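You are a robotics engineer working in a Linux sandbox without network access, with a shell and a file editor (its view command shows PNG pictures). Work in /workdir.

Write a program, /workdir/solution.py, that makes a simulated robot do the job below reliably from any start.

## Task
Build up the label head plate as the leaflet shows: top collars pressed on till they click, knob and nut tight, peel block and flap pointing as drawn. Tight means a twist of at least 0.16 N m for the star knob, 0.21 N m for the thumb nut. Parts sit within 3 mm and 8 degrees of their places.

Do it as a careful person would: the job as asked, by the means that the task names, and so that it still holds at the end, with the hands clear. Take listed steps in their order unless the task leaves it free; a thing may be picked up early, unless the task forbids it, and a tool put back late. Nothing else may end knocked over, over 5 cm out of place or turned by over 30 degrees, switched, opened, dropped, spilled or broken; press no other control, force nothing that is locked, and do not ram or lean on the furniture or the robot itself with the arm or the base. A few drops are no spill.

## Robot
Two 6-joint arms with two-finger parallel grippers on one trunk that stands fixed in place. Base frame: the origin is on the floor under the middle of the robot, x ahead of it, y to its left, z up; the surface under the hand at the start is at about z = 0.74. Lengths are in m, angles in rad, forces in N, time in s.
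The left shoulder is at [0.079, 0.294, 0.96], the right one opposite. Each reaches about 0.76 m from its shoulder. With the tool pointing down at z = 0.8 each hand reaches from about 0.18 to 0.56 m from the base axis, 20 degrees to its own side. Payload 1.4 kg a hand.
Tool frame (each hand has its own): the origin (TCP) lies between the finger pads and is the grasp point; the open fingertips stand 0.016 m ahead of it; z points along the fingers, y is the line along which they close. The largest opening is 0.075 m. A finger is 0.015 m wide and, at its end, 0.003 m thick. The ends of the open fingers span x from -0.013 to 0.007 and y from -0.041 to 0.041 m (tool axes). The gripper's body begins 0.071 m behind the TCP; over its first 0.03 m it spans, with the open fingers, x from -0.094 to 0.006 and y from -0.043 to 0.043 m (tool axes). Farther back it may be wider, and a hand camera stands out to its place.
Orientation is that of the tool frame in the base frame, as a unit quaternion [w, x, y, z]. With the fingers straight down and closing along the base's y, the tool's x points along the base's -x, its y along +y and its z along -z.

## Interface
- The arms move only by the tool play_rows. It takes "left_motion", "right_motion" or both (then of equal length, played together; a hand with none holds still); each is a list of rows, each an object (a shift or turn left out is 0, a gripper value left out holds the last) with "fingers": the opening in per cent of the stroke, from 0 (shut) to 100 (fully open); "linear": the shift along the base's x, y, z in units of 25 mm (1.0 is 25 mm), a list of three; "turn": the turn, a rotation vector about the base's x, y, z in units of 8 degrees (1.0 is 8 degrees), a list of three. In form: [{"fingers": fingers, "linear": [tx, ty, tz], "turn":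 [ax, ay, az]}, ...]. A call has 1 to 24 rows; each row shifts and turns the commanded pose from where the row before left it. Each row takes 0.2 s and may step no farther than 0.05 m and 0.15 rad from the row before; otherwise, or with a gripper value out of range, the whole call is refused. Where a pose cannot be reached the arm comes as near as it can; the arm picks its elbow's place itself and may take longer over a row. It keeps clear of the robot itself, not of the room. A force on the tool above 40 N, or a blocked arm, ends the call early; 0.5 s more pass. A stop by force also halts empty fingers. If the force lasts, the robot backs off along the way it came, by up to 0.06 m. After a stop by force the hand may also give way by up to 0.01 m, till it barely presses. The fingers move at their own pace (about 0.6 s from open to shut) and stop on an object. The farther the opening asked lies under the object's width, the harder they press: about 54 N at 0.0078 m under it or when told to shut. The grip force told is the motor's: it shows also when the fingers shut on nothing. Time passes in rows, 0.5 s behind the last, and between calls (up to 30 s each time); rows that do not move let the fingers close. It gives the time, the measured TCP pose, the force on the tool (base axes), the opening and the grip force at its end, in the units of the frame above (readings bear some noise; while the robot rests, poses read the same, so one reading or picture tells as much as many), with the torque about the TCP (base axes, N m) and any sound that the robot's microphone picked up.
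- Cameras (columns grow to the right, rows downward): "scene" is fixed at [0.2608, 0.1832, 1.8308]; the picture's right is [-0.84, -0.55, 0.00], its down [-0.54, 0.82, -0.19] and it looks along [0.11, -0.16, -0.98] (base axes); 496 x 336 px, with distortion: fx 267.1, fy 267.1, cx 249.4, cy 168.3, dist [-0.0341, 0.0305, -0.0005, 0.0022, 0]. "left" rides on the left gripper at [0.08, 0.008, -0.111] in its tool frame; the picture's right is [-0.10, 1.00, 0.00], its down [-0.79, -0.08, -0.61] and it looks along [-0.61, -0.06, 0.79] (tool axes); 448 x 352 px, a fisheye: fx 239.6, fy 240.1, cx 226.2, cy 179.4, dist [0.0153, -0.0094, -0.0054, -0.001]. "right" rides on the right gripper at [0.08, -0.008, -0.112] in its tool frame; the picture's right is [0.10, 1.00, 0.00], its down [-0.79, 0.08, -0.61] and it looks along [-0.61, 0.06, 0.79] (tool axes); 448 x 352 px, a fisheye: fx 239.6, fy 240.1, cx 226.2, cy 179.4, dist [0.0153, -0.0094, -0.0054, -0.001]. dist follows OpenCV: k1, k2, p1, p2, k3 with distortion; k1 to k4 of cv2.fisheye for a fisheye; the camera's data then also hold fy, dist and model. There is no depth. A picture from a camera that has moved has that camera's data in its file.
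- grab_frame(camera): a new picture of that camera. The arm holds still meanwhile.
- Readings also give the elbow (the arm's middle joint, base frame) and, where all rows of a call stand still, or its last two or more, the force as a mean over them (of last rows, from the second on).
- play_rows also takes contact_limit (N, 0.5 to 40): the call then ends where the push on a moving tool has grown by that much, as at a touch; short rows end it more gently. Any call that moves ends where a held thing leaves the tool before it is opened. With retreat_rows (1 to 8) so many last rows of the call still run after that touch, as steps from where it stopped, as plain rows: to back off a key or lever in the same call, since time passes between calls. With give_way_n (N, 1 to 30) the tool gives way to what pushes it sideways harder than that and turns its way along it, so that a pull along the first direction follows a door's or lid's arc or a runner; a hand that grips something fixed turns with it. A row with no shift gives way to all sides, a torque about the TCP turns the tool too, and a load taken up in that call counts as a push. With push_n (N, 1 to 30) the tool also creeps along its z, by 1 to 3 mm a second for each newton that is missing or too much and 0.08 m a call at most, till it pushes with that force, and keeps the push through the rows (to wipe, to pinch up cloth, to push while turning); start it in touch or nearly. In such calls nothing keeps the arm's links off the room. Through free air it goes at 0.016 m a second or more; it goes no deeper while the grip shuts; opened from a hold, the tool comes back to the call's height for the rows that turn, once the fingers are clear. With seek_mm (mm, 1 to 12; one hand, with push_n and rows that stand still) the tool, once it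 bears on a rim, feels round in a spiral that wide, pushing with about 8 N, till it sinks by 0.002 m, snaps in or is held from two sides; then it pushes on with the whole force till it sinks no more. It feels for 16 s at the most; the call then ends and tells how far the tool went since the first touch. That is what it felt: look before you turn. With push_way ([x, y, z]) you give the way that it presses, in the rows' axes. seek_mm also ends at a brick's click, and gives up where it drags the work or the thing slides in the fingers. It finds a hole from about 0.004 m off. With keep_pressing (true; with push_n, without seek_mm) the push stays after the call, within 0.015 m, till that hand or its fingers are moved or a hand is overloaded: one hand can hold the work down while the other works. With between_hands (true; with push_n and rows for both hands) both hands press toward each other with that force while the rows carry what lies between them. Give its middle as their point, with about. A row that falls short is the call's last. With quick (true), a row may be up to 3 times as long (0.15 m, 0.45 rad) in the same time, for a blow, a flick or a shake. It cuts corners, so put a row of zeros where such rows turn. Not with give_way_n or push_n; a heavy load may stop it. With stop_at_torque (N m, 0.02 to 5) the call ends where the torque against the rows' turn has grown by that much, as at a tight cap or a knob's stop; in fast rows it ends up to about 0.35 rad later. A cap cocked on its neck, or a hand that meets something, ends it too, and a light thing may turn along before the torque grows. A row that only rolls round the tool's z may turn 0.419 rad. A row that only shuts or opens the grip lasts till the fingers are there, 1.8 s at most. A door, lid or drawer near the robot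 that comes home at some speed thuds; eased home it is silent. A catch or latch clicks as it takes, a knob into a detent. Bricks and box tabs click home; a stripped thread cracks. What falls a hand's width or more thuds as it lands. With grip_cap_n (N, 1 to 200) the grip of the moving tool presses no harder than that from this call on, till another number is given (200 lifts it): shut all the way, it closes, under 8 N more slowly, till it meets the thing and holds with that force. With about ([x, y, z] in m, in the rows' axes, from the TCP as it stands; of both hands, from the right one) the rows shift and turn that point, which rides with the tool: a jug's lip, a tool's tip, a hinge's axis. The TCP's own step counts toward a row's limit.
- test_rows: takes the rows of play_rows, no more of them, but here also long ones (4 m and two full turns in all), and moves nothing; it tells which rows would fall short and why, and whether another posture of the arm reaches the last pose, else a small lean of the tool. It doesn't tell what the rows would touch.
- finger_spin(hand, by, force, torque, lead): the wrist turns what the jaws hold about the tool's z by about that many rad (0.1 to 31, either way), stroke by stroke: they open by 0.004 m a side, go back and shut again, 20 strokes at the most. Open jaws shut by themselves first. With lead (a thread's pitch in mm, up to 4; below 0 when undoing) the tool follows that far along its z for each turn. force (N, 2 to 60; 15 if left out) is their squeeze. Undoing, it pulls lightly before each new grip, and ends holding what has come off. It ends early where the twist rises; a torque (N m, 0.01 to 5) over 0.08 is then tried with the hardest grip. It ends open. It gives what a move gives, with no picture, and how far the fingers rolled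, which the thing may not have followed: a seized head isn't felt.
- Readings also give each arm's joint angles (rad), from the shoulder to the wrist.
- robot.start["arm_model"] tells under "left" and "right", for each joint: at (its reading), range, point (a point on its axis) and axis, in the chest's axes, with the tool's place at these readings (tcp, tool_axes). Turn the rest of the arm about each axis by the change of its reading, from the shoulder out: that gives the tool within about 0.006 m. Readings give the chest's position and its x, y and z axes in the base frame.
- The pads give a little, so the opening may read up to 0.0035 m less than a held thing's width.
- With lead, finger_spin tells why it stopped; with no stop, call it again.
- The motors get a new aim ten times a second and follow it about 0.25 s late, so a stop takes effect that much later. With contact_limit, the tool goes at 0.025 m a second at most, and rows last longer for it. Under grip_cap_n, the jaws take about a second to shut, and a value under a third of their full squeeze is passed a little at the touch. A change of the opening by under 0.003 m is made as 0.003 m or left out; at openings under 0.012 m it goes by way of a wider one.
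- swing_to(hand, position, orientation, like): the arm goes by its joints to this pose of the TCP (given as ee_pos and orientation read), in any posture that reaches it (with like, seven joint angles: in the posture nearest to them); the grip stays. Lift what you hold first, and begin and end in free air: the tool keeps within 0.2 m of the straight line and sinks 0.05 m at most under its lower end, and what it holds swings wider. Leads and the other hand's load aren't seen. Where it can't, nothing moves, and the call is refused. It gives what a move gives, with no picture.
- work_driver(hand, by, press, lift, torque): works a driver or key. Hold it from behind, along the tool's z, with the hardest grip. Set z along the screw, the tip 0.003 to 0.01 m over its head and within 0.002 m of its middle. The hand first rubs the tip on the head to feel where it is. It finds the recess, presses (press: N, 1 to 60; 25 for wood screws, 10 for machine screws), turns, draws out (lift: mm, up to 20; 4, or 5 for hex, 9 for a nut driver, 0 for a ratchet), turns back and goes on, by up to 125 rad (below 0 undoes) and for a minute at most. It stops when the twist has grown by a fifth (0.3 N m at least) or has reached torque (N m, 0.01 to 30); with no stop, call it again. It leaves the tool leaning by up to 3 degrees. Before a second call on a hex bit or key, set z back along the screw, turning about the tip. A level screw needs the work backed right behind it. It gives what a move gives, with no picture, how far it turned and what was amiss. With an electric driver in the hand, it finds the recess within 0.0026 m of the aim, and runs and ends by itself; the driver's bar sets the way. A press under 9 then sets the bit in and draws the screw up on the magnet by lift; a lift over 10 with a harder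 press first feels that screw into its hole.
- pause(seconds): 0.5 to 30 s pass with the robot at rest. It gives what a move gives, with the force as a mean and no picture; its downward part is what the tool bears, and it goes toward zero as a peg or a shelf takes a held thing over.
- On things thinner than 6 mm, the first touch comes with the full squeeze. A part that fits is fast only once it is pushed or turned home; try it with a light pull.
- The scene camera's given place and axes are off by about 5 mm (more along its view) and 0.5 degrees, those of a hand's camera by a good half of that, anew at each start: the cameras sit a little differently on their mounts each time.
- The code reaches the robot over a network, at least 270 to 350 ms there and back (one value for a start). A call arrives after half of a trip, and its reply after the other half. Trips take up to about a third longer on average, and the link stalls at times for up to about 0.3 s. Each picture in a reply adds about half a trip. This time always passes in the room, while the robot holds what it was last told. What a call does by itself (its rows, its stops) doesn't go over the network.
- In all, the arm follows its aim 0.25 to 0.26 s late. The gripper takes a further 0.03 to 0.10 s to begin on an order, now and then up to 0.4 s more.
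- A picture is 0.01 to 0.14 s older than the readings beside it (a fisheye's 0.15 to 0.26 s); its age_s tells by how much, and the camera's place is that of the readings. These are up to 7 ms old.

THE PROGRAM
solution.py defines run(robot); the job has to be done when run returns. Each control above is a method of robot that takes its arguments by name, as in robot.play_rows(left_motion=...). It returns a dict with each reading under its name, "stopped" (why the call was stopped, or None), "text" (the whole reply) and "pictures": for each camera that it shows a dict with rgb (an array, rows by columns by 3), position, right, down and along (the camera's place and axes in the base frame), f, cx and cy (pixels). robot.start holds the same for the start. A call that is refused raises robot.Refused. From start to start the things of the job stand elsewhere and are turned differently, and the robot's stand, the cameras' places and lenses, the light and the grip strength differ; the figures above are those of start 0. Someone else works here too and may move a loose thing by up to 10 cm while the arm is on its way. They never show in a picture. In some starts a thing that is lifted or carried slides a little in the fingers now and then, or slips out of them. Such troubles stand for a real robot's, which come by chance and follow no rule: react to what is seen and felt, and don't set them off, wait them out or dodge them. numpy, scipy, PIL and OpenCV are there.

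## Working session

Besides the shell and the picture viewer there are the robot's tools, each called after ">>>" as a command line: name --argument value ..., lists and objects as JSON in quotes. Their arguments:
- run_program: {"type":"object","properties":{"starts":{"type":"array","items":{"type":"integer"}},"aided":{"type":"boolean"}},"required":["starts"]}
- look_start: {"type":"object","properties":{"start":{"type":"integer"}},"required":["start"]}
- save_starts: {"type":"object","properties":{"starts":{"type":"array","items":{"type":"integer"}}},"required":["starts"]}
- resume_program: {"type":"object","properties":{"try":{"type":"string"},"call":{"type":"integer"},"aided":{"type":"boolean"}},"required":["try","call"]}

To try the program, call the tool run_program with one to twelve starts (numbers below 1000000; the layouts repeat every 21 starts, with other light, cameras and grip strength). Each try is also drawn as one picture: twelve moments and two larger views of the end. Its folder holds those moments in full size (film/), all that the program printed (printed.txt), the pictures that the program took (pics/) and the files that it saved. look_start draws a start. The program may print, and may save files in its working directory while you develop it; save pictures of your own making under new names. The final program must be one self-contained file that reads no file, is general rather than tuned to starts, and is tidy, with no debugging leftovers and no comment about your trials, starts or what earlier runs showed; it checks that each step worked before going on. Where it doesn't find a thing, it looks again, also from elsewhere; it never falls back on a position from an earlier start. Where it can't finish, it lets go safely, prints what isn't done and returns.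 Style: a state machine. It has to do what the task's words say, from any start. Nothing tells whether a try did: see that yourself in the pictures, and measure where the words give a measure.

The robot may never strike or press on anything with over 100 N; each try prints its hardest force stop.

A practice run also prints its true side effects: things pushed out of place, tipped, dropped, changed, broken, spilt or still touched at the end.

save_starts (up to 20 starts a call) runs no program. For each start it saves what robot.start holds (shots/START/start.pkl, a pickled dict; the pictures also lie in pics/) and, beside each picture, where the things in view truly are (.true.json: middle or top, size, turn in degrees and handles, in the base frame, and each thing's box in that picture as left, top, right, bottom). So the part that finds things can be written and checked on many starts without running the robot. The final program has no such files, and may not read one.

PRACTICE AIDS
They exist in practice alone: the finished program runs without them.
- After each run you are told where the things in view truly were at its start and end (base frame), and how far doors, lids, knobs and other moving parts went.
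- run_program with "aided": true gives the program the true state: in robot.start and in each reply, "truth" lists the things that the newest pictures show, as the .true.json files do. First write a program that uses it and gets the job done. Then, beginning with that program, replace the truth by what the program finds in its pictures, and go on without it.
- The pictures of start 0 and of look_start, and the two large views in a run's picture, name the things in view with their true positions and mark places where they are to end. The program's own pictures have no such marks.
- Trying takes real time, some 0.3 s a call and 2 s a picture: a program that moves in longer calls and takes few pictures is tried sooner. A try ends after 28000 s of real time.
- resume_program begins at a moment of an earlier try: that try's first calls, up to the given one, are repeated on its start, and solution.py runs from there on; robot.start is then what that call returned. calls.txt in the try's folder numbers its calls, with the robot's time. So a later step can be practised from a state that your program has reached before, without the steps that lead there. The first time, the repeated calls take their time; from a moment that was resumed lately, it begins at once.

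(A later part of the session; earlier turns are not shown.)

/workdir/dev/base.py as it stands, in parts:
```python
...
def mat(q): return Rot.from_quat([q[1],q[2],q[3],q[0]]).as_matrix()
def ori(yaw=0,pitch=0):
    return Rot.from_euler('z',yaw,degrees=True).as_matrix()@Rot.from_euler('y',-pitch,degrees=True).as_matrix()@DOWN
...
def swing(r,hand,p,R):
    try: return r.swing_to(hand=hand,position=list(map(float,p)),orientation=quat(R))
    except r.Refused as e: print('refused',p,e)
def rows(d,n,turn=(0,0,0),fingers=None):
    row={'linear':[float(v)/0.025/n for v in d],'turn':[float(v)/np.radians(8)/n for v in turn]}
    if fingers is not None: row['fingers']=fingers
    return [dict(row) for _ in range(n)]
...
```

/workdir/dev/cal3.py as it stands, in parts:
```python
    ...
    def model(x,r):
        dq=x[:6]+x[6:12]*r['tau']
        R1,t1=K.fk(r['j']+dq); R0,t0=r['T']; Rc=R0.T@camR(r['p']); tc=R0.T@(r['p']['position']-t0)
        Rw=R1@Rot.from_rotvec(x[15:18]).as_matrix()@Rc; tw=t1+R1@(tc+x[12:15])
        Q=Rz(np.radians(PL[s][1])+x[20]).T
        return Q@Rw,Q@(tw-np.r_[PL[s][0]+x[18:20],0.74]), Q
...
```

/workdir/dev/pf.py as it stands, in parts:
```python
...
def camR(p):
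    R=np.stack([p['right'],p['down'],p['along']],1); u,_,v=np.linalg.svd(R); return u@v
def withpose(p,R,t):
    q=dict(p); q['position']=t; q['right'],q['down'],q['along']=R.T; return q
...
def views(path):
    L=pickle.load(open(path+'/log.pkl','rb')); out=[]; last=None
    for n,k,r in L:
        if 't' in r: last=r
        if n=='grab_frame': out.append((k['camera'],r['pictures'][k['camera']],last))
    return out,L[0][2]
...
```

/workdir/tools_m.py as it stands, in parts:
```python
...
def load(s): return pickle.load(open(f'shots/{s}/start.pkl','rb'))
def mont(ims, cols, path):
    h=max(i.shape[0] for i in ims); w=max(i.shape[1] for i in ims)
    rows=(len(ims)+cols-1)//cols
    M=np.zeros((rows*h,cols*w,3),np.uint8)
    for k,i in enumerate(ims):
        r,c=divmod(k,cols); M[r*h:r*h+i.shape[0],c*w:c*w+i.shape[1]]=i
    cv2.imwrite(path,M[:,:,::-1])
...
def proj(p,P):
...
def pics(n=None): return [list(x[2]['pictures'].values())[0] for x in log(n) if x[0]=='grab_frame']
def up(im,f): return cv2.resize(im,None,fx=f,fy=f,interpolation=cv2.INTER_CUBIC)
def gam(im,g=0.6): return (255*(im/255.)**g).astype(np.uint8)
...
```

View /workdir/tmp/a.png

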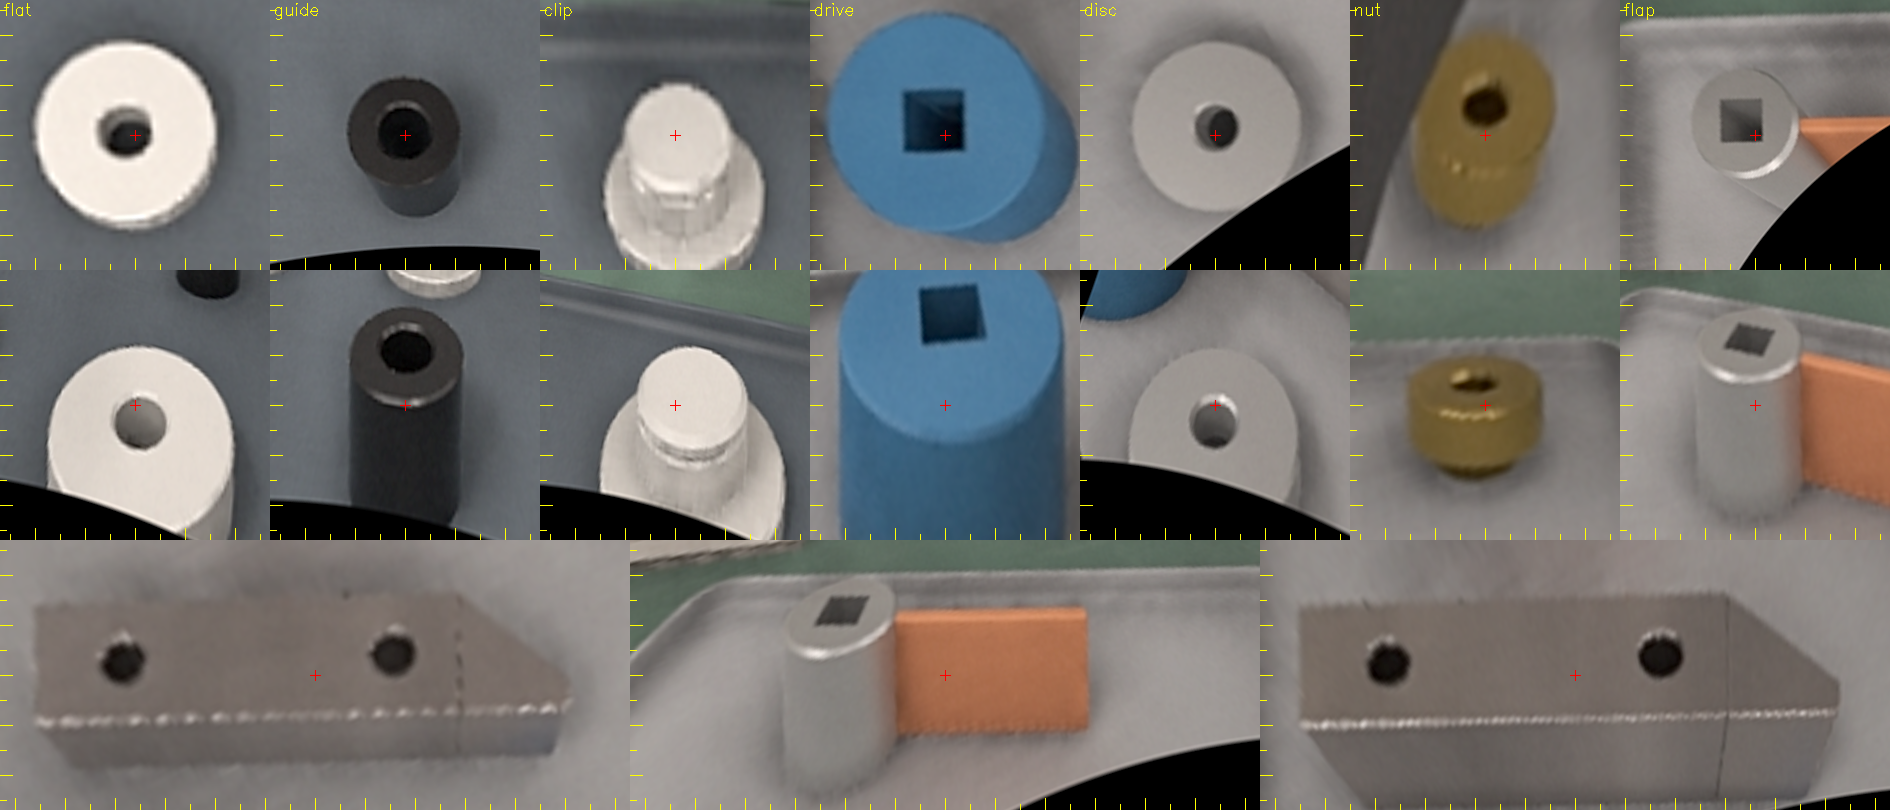

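View /workdir/tmp/b.png

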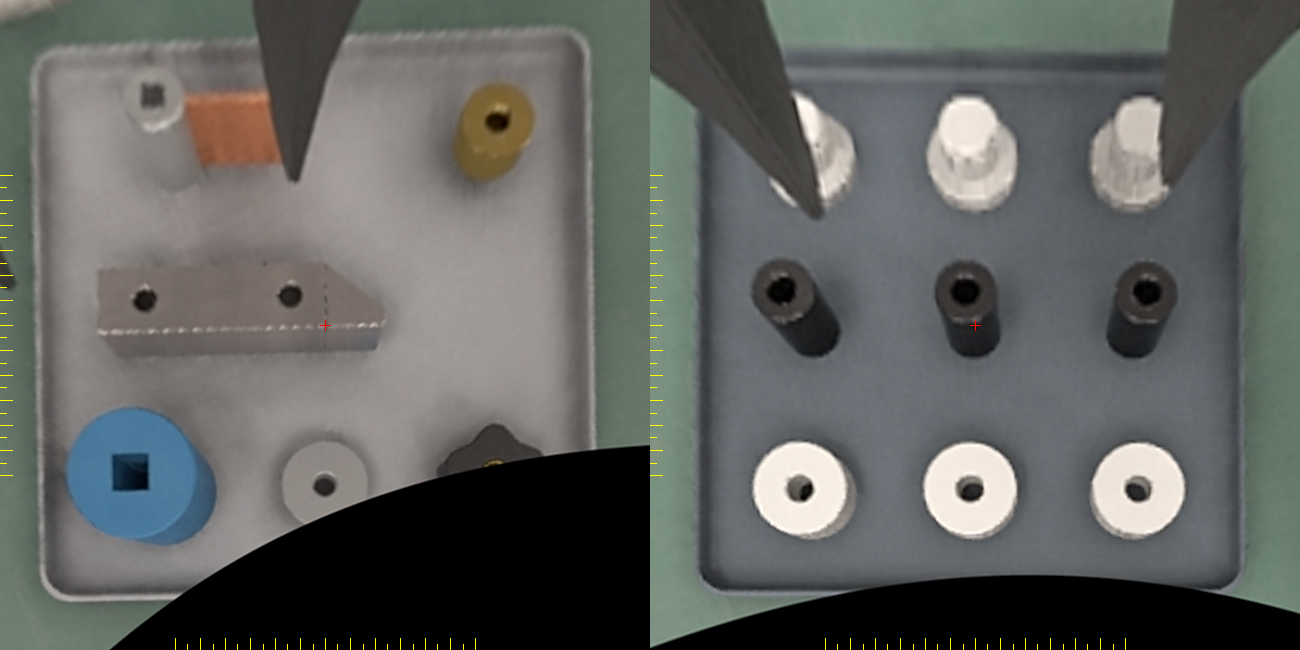

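```bash
cd /workdir
cat dev/base.py - > solution.py <<'E'
def main(r):
    H='right'
    def play(m,**k): return r.play_rows(right_motion=m,**k)
    a=swing(r,H,[0.62,-0.5,1.15],ori(-20,85))
    for f in (100,60,30,0):
        play(rows([0,0,0],5,fingers=f)); r.grab_frame(camera=H)
    rng=np.random.default_rng(0)
    for P,R in (([0.36,-0.32,0.87],ori(0,0)),([0.60,-0.2,0.85],ori(10,33))):
      for mode in ('plain','slow','dither3','dither2'):
        a=swing(r,H,P,R); cmd=np.array(P); E=[]
        for i in range(10):
            tgt=np.array(P)+rng.normal(size=3)*0.006
            m=rows(tgt-cmd,4 if mode=='slow' else 1); cmd=tgt
            if mode=='dither3':
                o=[np.array(v)*1e-3 for v in ([3,3,3],[-2.5,-2.5,-2.5],[2,2,-2],[-1.5,-1.5,1.5],[1,1,1],[-.5,-.5,-.5],[0,0,0])]
            if mode=='dither2':
                o=[0.003*(1-k/12)*np.array([np.cos(k*2.),np.sin(k*2.),np.cos(k*2.9)]) for k in range(13)]
            if mode.startswith('dither'):
                pv=np.zeros(3)
                for v in o: m+=rows(v-pv,1); pv=v
            a=play(m); E.append((np.array(a[H+'_ee_pos'])-tgt)*1000)
        print(mode,np.mean(E,0),np.std(E,0))
E
```

```text
(no output)
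```

>>> run_program --starts '[2]'

```text
start 2: the program ran to its end; ended at 197 s after 97 calls; force stops 0; side effects: none; picture: runs/010_start2/film.png
truly, at the start (base frame, m): label head plate middle [0.424, -0.135, 0.774], turned -139.0 degrees; flat collar middle [0.456, 0.263, 0.75], turned -107.0 degrees; guide roller middle [0.522, 0.243, 0.757], turned -107.0 degrees; flat collar middle [0.438, 0.199, 0.75], turned -107.0 degrees; guide roller middle [0.503, 0.18, 0.757], turned -107.0 degrees; flat collar middle [0.419, 0.136, 0.75], turned -107.0 degrees; guide roller middle [0.484, 0.117, 0.757], turned -107.0 degrees; drive roller middle [0.453, -0.375, 0.761], turned -114.0 degrees; clamp disc middle [0.427, -0.436, 0.748], turned -114.0 degrees; peel block middle [0.501, -0.435, 0.753], turned -114.0 degrees; wipe-down flap middle [0.565, -0.453, 0.757], turned -114.0 degrees; clip-on collar middle [0.587, 0.224, 0.753], turned -17.0 degrees; clip-on collar middle [0.568, 0.161, 0.753], turned -17.0 degrees; clip-on collar middle [0.549, 0.097, 0.753], turned -17.0 degrees; star knob middle [0.402, -0.492, 0.753], turned -24.0 degrees; thumb nut middle [0.521, -0.549, 0.752], turned -24.0 degrees
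truly, at the end (base frame, m): label head plate middle [0.424, -0.135, 0.774], turned -139.0 degrees; flat collar middle [0.456, 0.263, 0.75], turned -107.0 degrees; guide roller middle [0.522, 0.243, 0.757], turned -107.0 degrees; flat collar middle [0.438, 0.199, 0.75], turned -107.0 degrees; guide roller middle [0.503, 0.18, 0.757], turned -107.0 degrees; flat collar middle [0.419, 0.136, 0.75], turned -107.0 degrees; guide roller middle [0.484, 0.117, 0.757], turned -107.0 degrees; drive roller middle [0.453, -0.375, 0.761], turned -114.0 degrees; clamp disc middle [0.427, -0.436, 0.748], turned -114.0 degrees; peel block middle [0.501, -0.435, 0.753], turned -114.0 degrees; wipe-down flap middle [0.565, -0.453, 0.757], turned -114.0 degrees; clip-on collar middle [0.587, 0.224, 0.753], turned -17.0 degrees; clip-on collar middle [0.568, 0.161, 0.753], turned -17.0 degrees; clip-on collar middle [0.549, 0.097, 0.753], turned -17.0 degrees; star knob middle [0.402, -0.492, 0.753], turned -24.0 degrees; thumb nut middle [0.521, -0.549, 0.752], turned -24.0 degrees
plain [-0.203   0.536   0.0438] [0.9657 0.935  1.4187]
slow [-0.0623 -0.2667 -0.1005] [1.1321 0.6587 1.2141]
dither3 [-0.5483  0.1183 -0.4235] [0.3429 0.4027 0.3068]
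dither2 [-0.8528 -0.37   -0.4385] [0.4348 0.5614 0.3692]
plain [-0.9666 -0.2419 -1.5359] [1.3264 1.2496 4.8578]
slow [0.6038 0.4842 1.0689] [0.862  1.2045 3.3168]
dither3 [-0.4811 -0.1388 -1.519 ] [0.3421 0.5809 0.7189]
dither2 [-0.9828 -0.441  -1.1932] [0.5559 0.5448 1.2088]
```

```bash
cd /workdir; python3 -c "
from tools_m import *
P=pics()
ims=[]
for p in P:
    im=up(gam(p['rgb'][110:352,30:430],0.55),2.4)
    for u in range(50,430,25): cv2.putText(im,str(u),(int((u-30+.5)*2.4)-12,12),0,0.4,(255,0,0)); cv2.line(im,(int((u-30+.5)*2.4),14),(int((u-30+.5)*2.4),24),(255,0,0))
    for v in range(125,352,25): cv2.putText(im,str(v),(0,int((v-110+.5)*2.4)+4),0,0.4,(255,0,0)); cv2.line(im,(26,int((v-110+.5)*2.4)),(36,int((v-110+.5)*2.4)),(255,0,0))
    ims.append(im)
mont(ims,2,'tmp/a.png')
"
```

```text
(no output)
```

View /workdir/tmp/a.png

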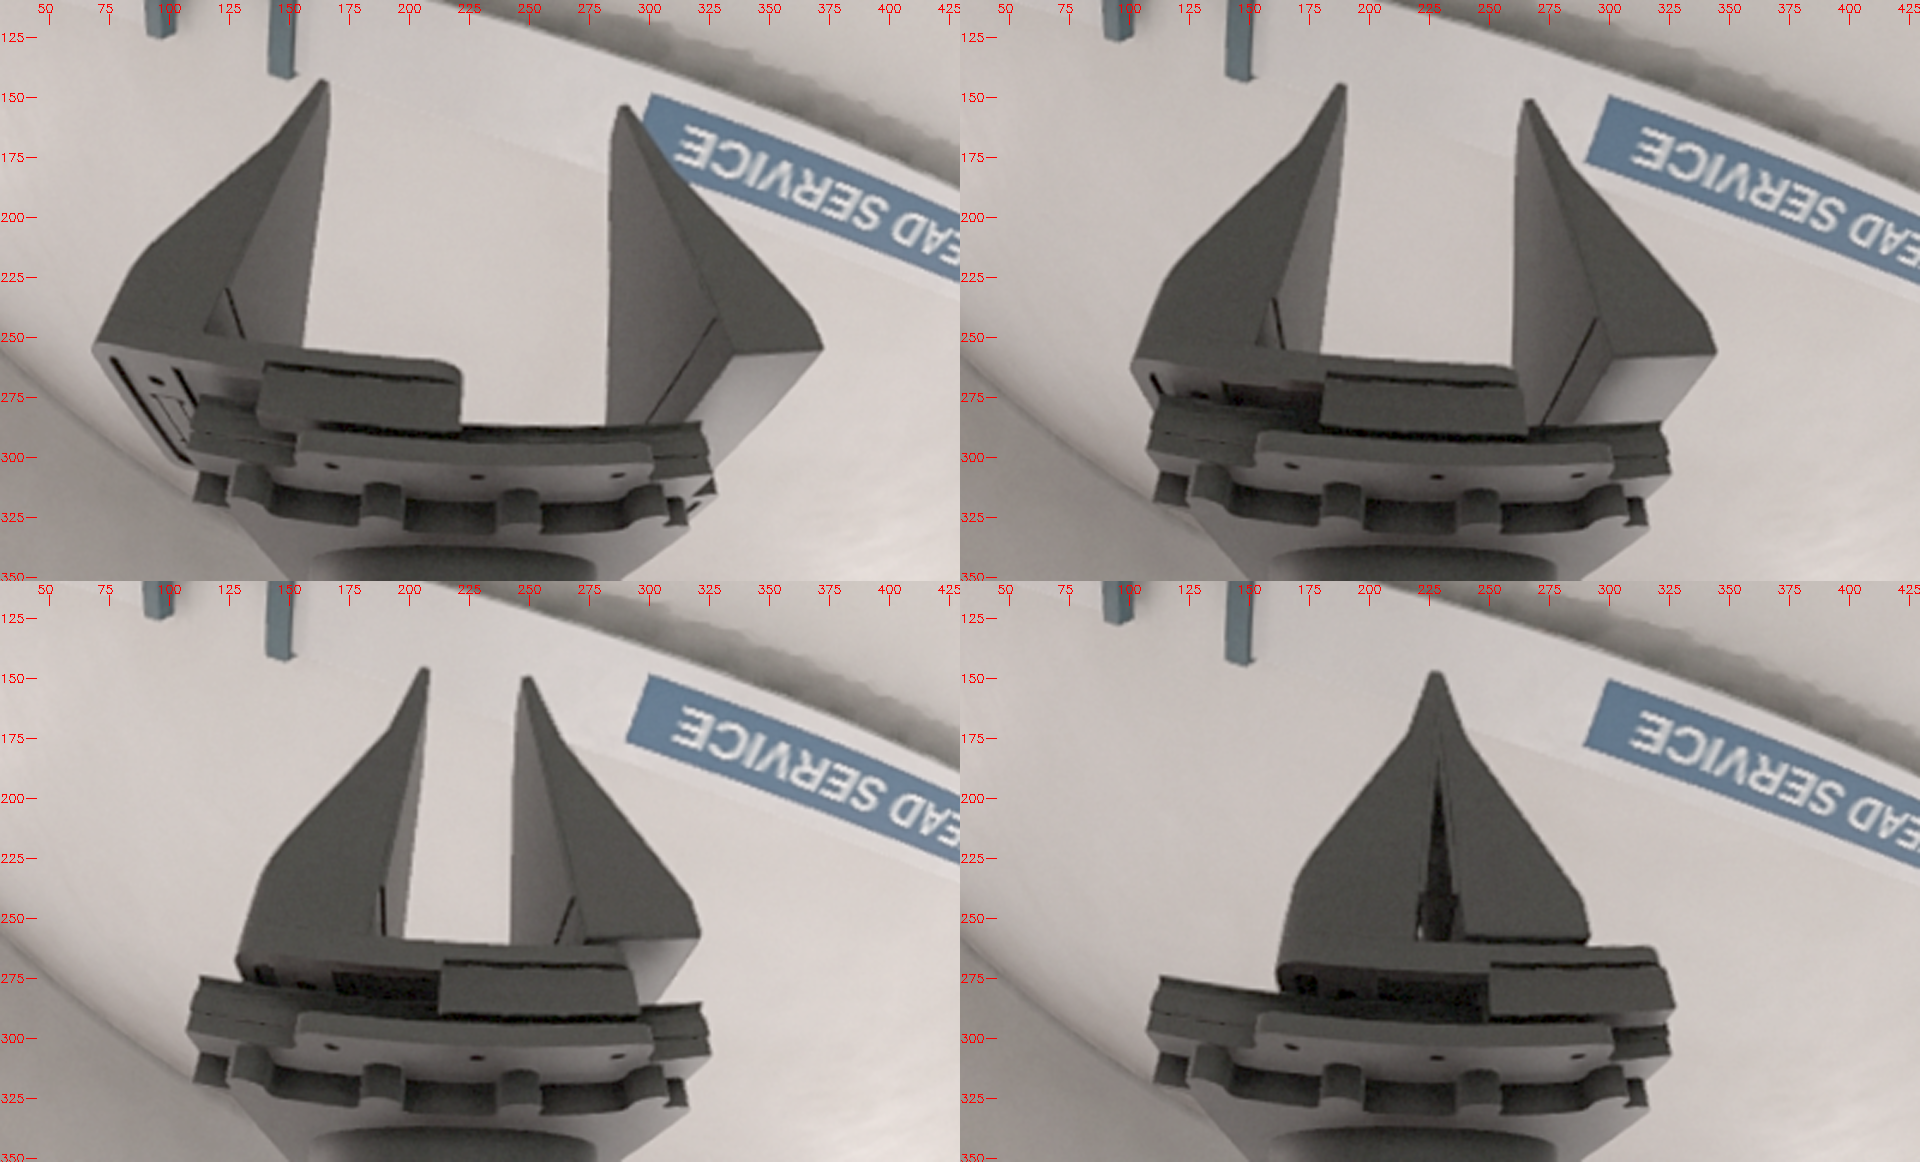

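```bash
cd /workdir; cat > dev/fing.py <<'E'
from dev.pf import *
V,st=views('runs/010_start2')
h,p,rd=V[0]; R=mat(rd['right_orientation']); t=np.array(rd['right_ee_pos'])
q=withpose(p,Rot.from_rotvec(np.radians([0.063,-0.316,-0.027])).as_matrix()@R.T@camR(p),R.T@(p['position']-t)+np.array([-0.7,-0.3,-1.1])/1e3)
print(q['position'],[v[2]['right_finger_gap'] for v in V])
G=[.075,.045,.0225,0]
def px(x,y,k): return ((x-960*(k%2))/2.4-.5+30,(y-581*(k//2))/2.4-.5+110)
pts={'Ltip':(-1,[(324,79),(1342,83),(424,667),(1433,672)]),'Rtip':(1,[(625,104),(1529,99),(527,676),(1440,672)]),
'Lknee':(-1,[(133,268),(1171,274),(270,862),(1296,877)]),'Rbase':(1,[(823,349),(1716,352),(700,935),(1590,938)]),'Rin':(1,[(733,356),(1613,358),(583,940),None]),
'Lbase':(-1,[(93,349),(1130,363),(237,957),None]),'Lmid':(-1,[(272,142),(1303,151),(388,733),(1405,742)]),'Rknee':(1,[(809,317),(1706,318),(692,900),(1585,902)])}
for k,(s,L) in pts.items():
    f=lambda P:np.concatenate([proj(q,P+[0,s*G[i]/2,0])-px(*L[i],i) for i in range(4) if L[i]])
    sol=least_squares(f,[0,0,0.]); print(k,sol.x*1000,abs(sol.fun).max().round(1))
for x,y in((329,100),(318,220),(303,345),(611,140),(607,420)):
    s=-1 if x<400 else 1; d=ray(q,[px(x,y,0)])[0]; print((q['position']+d*(s*.0375-q['position'][1])/d[1])*1000)
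E
python3 -m dev.fing
```

```text
[ 0.079 -0.007 -0.112] [0.0749, 0.0449, 0.0231, 0.0]
Ltip [ 5.864 -0.736 12.631] 1.0
Rtip [ 6.433  1.615 12.082] 0.6
Lknee [  4.57  -22.478 -52.74 ] 1.7
Rbase [  7.765  24.135 -64.226] 1.2
Rin [  6.287   5.569 -63.806] 0.5
Lbase [  2.323 -24.344 -69.588] 0.6
Lmid [  4.494  -6.289 -14.354] 1.4
Rknee [  6.86   25.082 -56.374] 1.3
[ -1.651 -37.5    14.773]
[-25.268 -37.5    -5.904]
[-41.886 -37.5   -33.68 ]
[-3.911 37.5   10.727]
[-44.239  37.5   -48.58 ]
```

```bash
cd /workdir; mkdir -p src; cat > src/10_geometry.py <<'E'
# ----------------------------------------------------------------------------------------------
# Geometry
# ----------------------------------------------------------------------------------------------

MM = 0.001
DEG = math.pi / 180
UP = np.array([0.0, 0.0, 1.0])
TOOL_DOWN = np.diag([-1.0, 1.0, -1.0])


def rotation(vector):
    return cv2.Rodrigues(np.asarray(vector, float))[0]


def rotation_vector(matrix):
    return Rotation.from_matrix(matrix).as_rotvec()


def wrap(angle, period=2 * math.pi):
    return (angle + period / 2) % period - period / 2


def unit(vectors):
    return vectors / np.maximum(np.linalg.norm(vectors, axis=-1, keepdims=True), 1e-12)


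def direction(angle):
    return np.array([math.cos(angle), math.sin(angle), 0.0])


def bearing(vector):
    return math.atan2(vector[1], vector[0])


class Pose:
    """A rigid placement: rotation matrix R and position p."""

    def __init__(self, R, p):
        self.R, self.p = np.array(R, float), np.array(p, float)

    @classmethod
    def level(cls, position, yaw=0.0):
        return cls(rotation(UP * yaw), position)

    @classmethod
    def tool(cls, position, heading, tilt=0.0):
        """Fingers down, their tips leaning by tilt towards heading, the camera on the other side."""
        return cls(rotation(UP * heading) @ rotation([0, -tilt, 0]) @ TOOL_DOWN, position)

    def __matmul__(self, other):
        return Pose(self.R @ other.R, self.R @ other.p + self.p)

    def inverse(self):
        return Pose(self.R.T, -self.R.T @ self.p)

    def apply(self, points):
        return np.asarray(points) @ self.R.T + self.p

    def local(self, points):
        return (np.asarray(points) - self.p) @ self.R

    def shifted(self, shift):
        return Pose(self.R, self.p + shift)

    def raised(self, height):
        return self.shifted(UP * height)

    def nudged(self, twist):
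        return Pose(rotation(twist[3:]) @ self.R, self.p + twist[:3])

    def twist_to(self, other):
        return np.r_[other.p - self.p, rotation_vector(other.R @ self.R.T)]

    @property
    def yaw(self):
        return bearing(self.R[:, 0])

    @property
    def lean(self):
        return math.acos(min(1.0, self.R[2, 2]))


class Solid:
    """A convex volume around the given corners."""

    def __init__(self, corners):
        self.corners = np.asarray(corners, float)
        planes = np.unique(ConvexHull(self.corners).equations.round(6), axis=0)
        self.normals, self.offsets = planes[:, :3], planes[:, 3]

    def distance(self, points):
        """A lower bound of each point's distance; negative inside."""
        return (points @ self.normals.T + self.offsets).max(axis=-1)

    def hides(self, eye, points, margin):
        """Whether the volume, grown by margin, lies between the eye and each point."""
        start = self.normals @ eye + self.offsets - margin
        slope = (points - eye) @ self.normals.T
        crossing = -start / np.where(np.abs(slope) < 1e-12, 1e-12, slope)
        enter = np.where(slope < 0, crossing, 0.0).max(axis=-1)
        leave = np.where(slope >= 0, crossing, 1.0).min(axis=-1)
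        return np.maximum(enter, 0.0) < np.minimum(leave, 1.0)


class Chain:
    """Nominal kinematics of one arm: a turret, three parallel pitch joints, a yaw and a roll."""

    JOINTS = [0, 1, 3, 4, 5, 6]

    def __init__(self, model, chest):
        self.zero = np.array(model["at"])[self.JOINTS]
        self.limits = np.array(model["range"])[self.JOINTS]
        self.points = chest.apply(np.array(model["point"])[self.JOINTS])
        self.axes = unit(np.array(model["axis"])[self.JOINTS] @ chest.R.T)
        axes = Rotation.from_matrix(np.array(model["tool_axes"]).T).as_matrix()
        self.tool = chest @ Pose(axes, model["tcp"])
        self.base = self.points[0]
        self.outward = np.cross(self.axes[1], UP)
        wrist = self.points[5] + self.axes[5] * ((self.points[4] - self.points[5]) @ self.axes[5])
        self.wrist_in_tool = self.tool.local(wrist)
        flat = [complex((p - self.base) @ self.outward, p[2]) for p in (*self.points[1:4], wrist)]
        self.shoulder = flat[0]
        self.links = np.diff(flat)
        self.wrist_zero = self._wrist_angles(self.tool.R, self.outward)

    def frames(self, joints):
        """The tool's pose, and each joint's point and axis."""
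        link, points, axes = Pose(np.eye(3), np.zeros(3)), [], []
        for point, axis, angle in zip(self.points, self.axes, joints - self.zero):
            points.append(link.apply(point))
            axes.append(link.R @ axis)
            turn = rotation(axis * angle)
            link = link @ Pose(turn, point - turn @ point)
        return link @ self.tool, np.array(points), np.array(axes)

    def forward(self, joints):
        return self.frames(joints)[0]

    @staticmethod
    def _wrist_angles(R, outward):
        """Pitch, sideways swing and roll of the tool relative to the arm's plane."""
        across = np.cross(UP, outward)
        along = R[:, 2]
        return np.array([math.atan2(along @ outward, -along[2]),
                         math.asin(np.clip(along @ across, -1, 1)),
                         math.atan2(R[:, 0] @ across, R[:, 1] @ across)])

    def solve(self, pose):
        """Elbow-up joint angles for a pose, and the stretch that is left (below 0: out of reach)."""
        wrist = pose.apply(self.wrist_in_tool) - self.base * [1, 1, 0]
        outward = unit(wrist * [1, 1, 0])
        pitch, swing, roll = self._wrist_angles(pose.R, outward) - self.wrist_zero
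        span = complex(wrist @ outward, wrist[2]) - self.shoulder - self.links[2] * np.exp(1j * pitch)
        upper, fore = np.abs(self.links[:2])
        spare = upper + fore - abs(span)
        rise = math.acos(np.clip((upper ** 2 + abs(span) ** 2 - fore ** 2) / (2 * upper * abs(span)), -1, 1))
        upper_link = span / abs(span) * np.exp(1j * rise) * upper
        first = np.angle(upper_link / self.links[0])
        second = np.angle((span - upper_link) / self.links[1])
        signs = np.sign([self.axes[0] @ UP, -1, -1, -1, self.axes[4] @ self.outward,
                         self.axes[5] @ self.tool.R[:, 2]])
        change = [wrap(bearing(outward) - bearing(self.outward)), first, second - first, pitch - second,
                  swing, roll]
        joints = self.zero + signs * change
        joints[5] = wrap(joints[5])
        return joints, spare

    def room(self, joints):
        """The least angle to a joint's stop."""
        return min((joints - self.limits[:, 0]).min(), (self.limits[:, 1] - joints).min())
E
cat > src/00_head.py <<'E'
"""Builds up the label head plate in the order of its leaflet."""

import math

import cv2
import numpy as np
from scipy.ndimage import gaussian_filter1d
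from scipy.spatial import ConvexHull
from scipy.spatial.transform import Rotation

E
cat src/00_head.py src/10_geometry.py > tmp/g.py; cat >> tmp/g.py <<'E'
import pickle,time
rng=np.random.default_rng(0)
for s in (0,5,14):
  st=pickle.load(open(f'shots/{s}/start.pkl','rb'))
  for h in('left','right'):
    c=Chain(st['arm_model'][h],Pose(np.array(st['chest axes']).T,st['chest position']))
    E=[];t=time.time()
    for i in range(200):
        q=c.zero+rng.uniform(-1,1,6)*[.6,.5,.5,.5,.6,1.4]; P=c.forward(q); q2,sp=c.solve(P); E.append(np.r_[q2-q,np.linalg.norm(c.forward(q2).p-P.p)])
    print(h,np.abs(E).max(0).round(4),(time.time()-t)/200,np.abs(c.links),c.wrist_in_tool)
E
python3 tmp/g.py
```

```text
left [0.     0.     0.0001 0.     0.     0.     0.    ] 0.00031977772712707517 [0.26398458 0.25224999 0.07402321] [-4.40375224e-02 -6.34841311e-05 -1.66298856e-01]
right [0.     0.     0.0002 0.0001 0.0001 0.0001 0.    ] 0.00032184600830078127 [0.26403026 0.25220835 0.07402407] [-4.39396900e-02 -3.51293905e-05 -1.66221196e-01]
left [0.0001 0.     0.0001 0.     0.0001 0.0001 0.    ] 0.0003203260898590088 [0.26402253 0.25220823 0.07396852] [-4.40264314e-02  5.93726498e-05 -1.66372223e-01]
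right [0.0001 0.0001 0.0002 0.0002 0.     0.     0.    ] 0.0003044116497039795 [0.264001   0.25227154 0.07404464] [-4.40409014e-02  5.60811024e-05 -1.66233656e-01]
left [0.0002 0.0001 0.0002 0.0001 0.0001 0.0001 0.    ] 0.00028774142265319824 [0.26399509 0.25227973 0.07397979] [-4.39856841e-02  3.65173060e-05 -1.66313105e-01]
right [0.0002 0.0001 0.0002 0.0001 0.0002 0.0002 0.    ] 0.0002974092960357666 [0.26399435 0.2521676  0.07403308] [-4.40279401e-02  5.67096113e-05 -1.66261926e-01]
```

```bash
cd /workdir && ls -la . src dev runs && cat src/00_head.py src/10_geometry.py
```

```text
.:
total 48
drwxr-xr-x  9 agent agent 4096 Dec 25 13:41 .
drwxr-xr-x 22 root  root  4096 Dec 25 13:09 ..
drwxr-xr-x  2 agent agent 4096 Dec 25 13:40 dev
drwxr-xr-x  2 agent agent 4096 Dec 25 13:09 pics
drwxr-xr-x 12 agent agent 4096 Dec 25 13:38 runs
drwxr-xr-x 22 agent agent 4096 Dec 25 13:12 shots
-rw-r--r--  1 agent agent 2598 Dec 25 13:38 solution.py
drwxr-xr-x  2 agent agent 4096 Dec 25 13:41 src
drwxr-xr-x  3 agent agent 4096 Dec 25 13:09 start0
drwxr-xr-x  2 agent agent 4096 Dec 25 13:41 tmp
-rw-r--r--  1 agent agent 2661 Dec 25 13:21 tools_m.py

dev:
total 52
drwxr-xr-x 2 agent agent 4096 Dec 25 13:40 .
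drwxr-xr-x 9 agent agent 4096 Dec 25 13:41 ..
-rw-r--r-- 1 agent agent 1481 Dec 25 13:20 base.py
-rw-r--r-- 1 agent agent  501 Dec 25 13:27 cal1.py
-rw-r--r-- 1 agent agent 1139 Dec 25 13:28 cal2.py
-rw-r--r-- 1 agent agent 1790 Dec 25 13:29 cal3.py
-rw-r--r-- 1 agent agent 1246 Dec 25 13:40 fing.py
-rw-r--r-- 1 agent agent 2422 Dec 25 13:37 parts1.py
-rw-r--r-- 1 agent agent  668 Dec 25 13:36 parts2.py
-rw-r--r-- 1 agent agent 5102 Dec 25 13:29 pf.py
-rw-r--r-- 1 agent agent 1313 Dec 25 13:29 posts.py
-rw-r--r-- 1 agent agent 1621 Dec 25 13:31 posts2.py

runs:
total 48
drwxr-xr-x 12 agent agent 4096 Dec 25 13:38 .
drwxr-xr-x  9 agent agent 4096 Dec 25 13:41 ..
drwxr-xr-x  3 agent agent 4096 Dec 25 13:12 002_start1
drwxr-xr-x  4 agent agent 4096 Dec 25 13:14 003_start3
drwxr-xr-x  4 agent agent 4096 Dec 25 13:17 004_start3
drwxr-xr-x  4 agent agent 4096 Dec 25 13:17 005_start3
drwxr-xr-x  4 agent agent 4096 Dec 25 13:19 006_start3
drwxr-xr-x  4 agent agent 4096 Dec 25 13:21 007_start2
drwxr-xr-x  4 agent agent 4096 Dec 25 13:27 008_start2
drwxr-xr-x  4 agent agent 4096 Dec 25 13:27 008_start6
drwxr-xr-x  4 agent agent 4096 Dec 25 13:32 009_start2
drwxr-xr-x  4 agent agent 4096 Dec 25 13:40 010_start2

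src:
total 20
drwxr-xr-x 2 agent agent 4096 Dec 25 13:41 .
drwxr-xr-x 9 agent agent 4096 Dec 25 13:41 ..
-rw-r--r-- 1 agent agent  237 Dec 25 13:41 00_head.py
-rw-r--r-- 1 agent agent 6580 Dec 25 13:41 10_geometry.py
"""Builds up the label head plate in the order of its leaflet."""

import math

import cv2
import numpy as np
from scipy.ndimage import gaussian_filter1d
from scipy.spatial import ConvexHull
from scipy.spatial.transform import Rotation

# ----------------------------------------------------------------------------------------------
# Geometry
# ----------------------------------------------------------------------------------------------

MM = 0.001
DEG = math.pi / 180
UP = np.array([0.0, 0.0, 1.0])
TOOL_DOWN = np.diag([-1.0, 1.0, -1.0])


def rotation(vector):
    return cv2.Rodrigues(np.asarray(vector, float))[0]


def rotation_vector(matrix):
    return Rotation.from_matrix(matrix).as_rotvec()


def wrap(angle, period=2 * math.pi):
    return (angle + period / 2) % period - period / 2


def unit(vectors):
    return vectors / np.maximum(np.linalg.norm(vectors, axis=-1, keepdims=True), 1e-12)


def direction(angle):
    return np.array([math.cos(angle), math.sin(angle), 0.0])


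def bearing(vector):
    return math.atan2(vector[1], vector[0])


class Pose:
    """A rigid placement: rotation matrix R and position p."""

    def __init__(self, R, p):
        self.R, self.p = np.array(R, float), np.array(p, float)

    @classmethod
    def level(cls, position, yaw=0.0):
        return cls(rotation(UP * yaw), position)

    @classmethod
    def tool(cls, position, heading, tilt=0.0):
        """Fingers down, their tips leaning by tilt towards heading, the camera on the other side."""
        return cls(rotation(UP * heading) @ rotation([0, -tilt, 0]) @ TOOL_DOWN, position)

    def __matmul__(self, other):
        return Pose(self.R @ other.R, self.R @ other.p + self.p)

    def inverse(self):
        return Pose(self.R.T, -self.R.T @ self.p)

    def apply(self, points):
        return np.asarray(points) @ self.R.T + self.p

    def local(self, points):
        return (np.asarray(points) - self.p) @ self.R

    def shifted(self, shift):
        return Pose(self.R, self.p + shift)

    def raised(self, height):
        return self.shifted(UP * height)

    def nudged(self, twist):
        return Pose(rotation(twist[3:]) @ self.R, self.p + twist[:3])

    def twist_to(self, other):
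        return np.r_[other.p - self.p, rotation_vector(other.R @ self.R.T)]

    @property
    def yaw(self):
        return bearing(self.R[:, 0])

    @property
    def lean(self):
        return math.acos(min(1.0, self.R[2, 2]))


class Solid:
    """A convex volume around the given corners."""

    def __init__(self, corners):
        self.corners = np.asarray(corners, float)
        planes = np.unique(ConvexHull(self.corners).equations.round(6), axis=0)
        self.normals, self.offsets = planes[:, :3], planes[:, 3]

    def distance(self, points):
        """A lower bound of each point's distance; negative inside."""
        return (points @ self.normals.T + self.offsets).max(axis=-1)

    def hides(self, eye, points, margin):
        """Whether the volume, grown by margin, lies between the eye and each point."""
        start = self.normals @ eye + self.offsets - margin
        slope = (points - eye) @ self.normals.T
        crossing = -start / np.where(np.abs(slope) < 1e-12, 1e-12, slope)
        enter = np.where(slope < 0, crossing, 0.0).max(axis=-1)
        leave = np.where(slope >= 0, crossing, 1.0).min(axis=-1)
        return np.maximum(enter, 0.0) < np.minimum(leave, 1.0)


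class Chain:
    """Nominal kinematics of one arm: a turret, three parallel pitch joints, a yaw and a roll."""

    JOINTS = [0, 1, 3, 4, 5, 6]

    def __init__(self, model, chest):
        self.zero = np.array(model["at"])[self.JOINTS]
        self.limits = np.array(model["range"])[self.JOINTS]
        self.points = chest.apply(np.array(model["point"])[self.JOINTS])
        self.axes = unit(np.array(model["axis"])[self.JOINTS] @ chest.R.T)
        axes = Rotation.from_matrix(np.array(model["tool_axes"]).T).as_matrix()
        self.tool = chest @ Pose(axes, model["tcp"])
        self.base = self.points[0]
        self.outward = np.cross(self.axes[1], UP)
        wrist = self.points[5] + self.axes[5] * ((self.points[4] - self.points[5]) @ self.axes[5])
        self.wrist_in_tool = self.tool.local(wrist)
        flat = [complex((p - self.base) @ self.outward, p[2]) for p in (*self.points[1:4], wrist)]
        self.shoulder = flat[0]
        self.links = np.diff(flat)
        self.wrist_zero = self._wrist_angles(self.tool.R, self.outward)

    def frames(self, joints):
        """The tool's pose, and each joint's point and axis."""
        link, points, axes = Pose(np.eye(3), np.zeros(3)), [], []
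        for point, axis, angle in zip(self.points, self.axes, joints - self.zero):
            points.append(link.apply(point))
            axes.append(link.R @ axis)
            turn = rotation(axis * angle)
            link = link @ Pose(turn, point - turn @ point)
        return link @ self.tool, np.array(points), np.array(axes)

    def forward(self, joints):
        return self.frames(joints)[0]

    @staticmethod
    def _wrist_angles(R, outward):
        """Pitch, sideways swing and roll of the tool relative to the arm's plane."""
        across = np.cross(UP, outward)
        along = R[:, 2]
        return np.array([math.atan2(along @ outward, -along[2]),
                         math.asin(np.clip(along @ across, -1, 1)),
                         math.atan2(R[:, 0] @ across, R[:, 1] @ across)])

    def solve(self, pose):
        """Elbow-up joint angles for a pose, and the stretch that is left (below 0: out of reach)."""
        wrist = pose.apply(self.wrist_in_tool) - self.base * [1, 1, 0]
        outward = unit(wrist * [1, 1, 0])
        pitch, swing, roll = self._wrist_angles(pose.R, outward) - self.wrist_zero
        span = complex(wrist @ outward, wrist[2]) - self.shoulder - self.links[2] * np.exp(1j * pitch)
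        upper, fore = np.abs(self.links[:2])
        spare = upper + fore - abs(span)
        rise = math.acos(np.clip((upper ** 2 + abs(span) ** 2 - fore ** 2) / (2 * upper * abs(span)), -1, 1))
        upper_link = span / abs(span) * np.exp(1j * rise) * upper
        first = np.angle(upper_link / self.links[0])
        second = np.angle((span - upper_link) / self.links[1])
        signs = np.sign([self.axes[0] @ UP, -1, -1, -1, self.axes[4] @ self.outward,
                         self.axes[5] @ self.tool.R[:, 2]])
        change = [wrap(bearing(outward) - bearing(self.outward)), first, second - first, pitch - second,
                  swing, roll]
        joints = self.zero + signs * change
        joints[5] = wrap(joints[5])
        return joints, spare

    def room(self, joints):
        """The least angle to a joint's stop."""
        return min((joints - self.limits[:, 0]).min(), (self.limits[:, 1] - joints).min())
```

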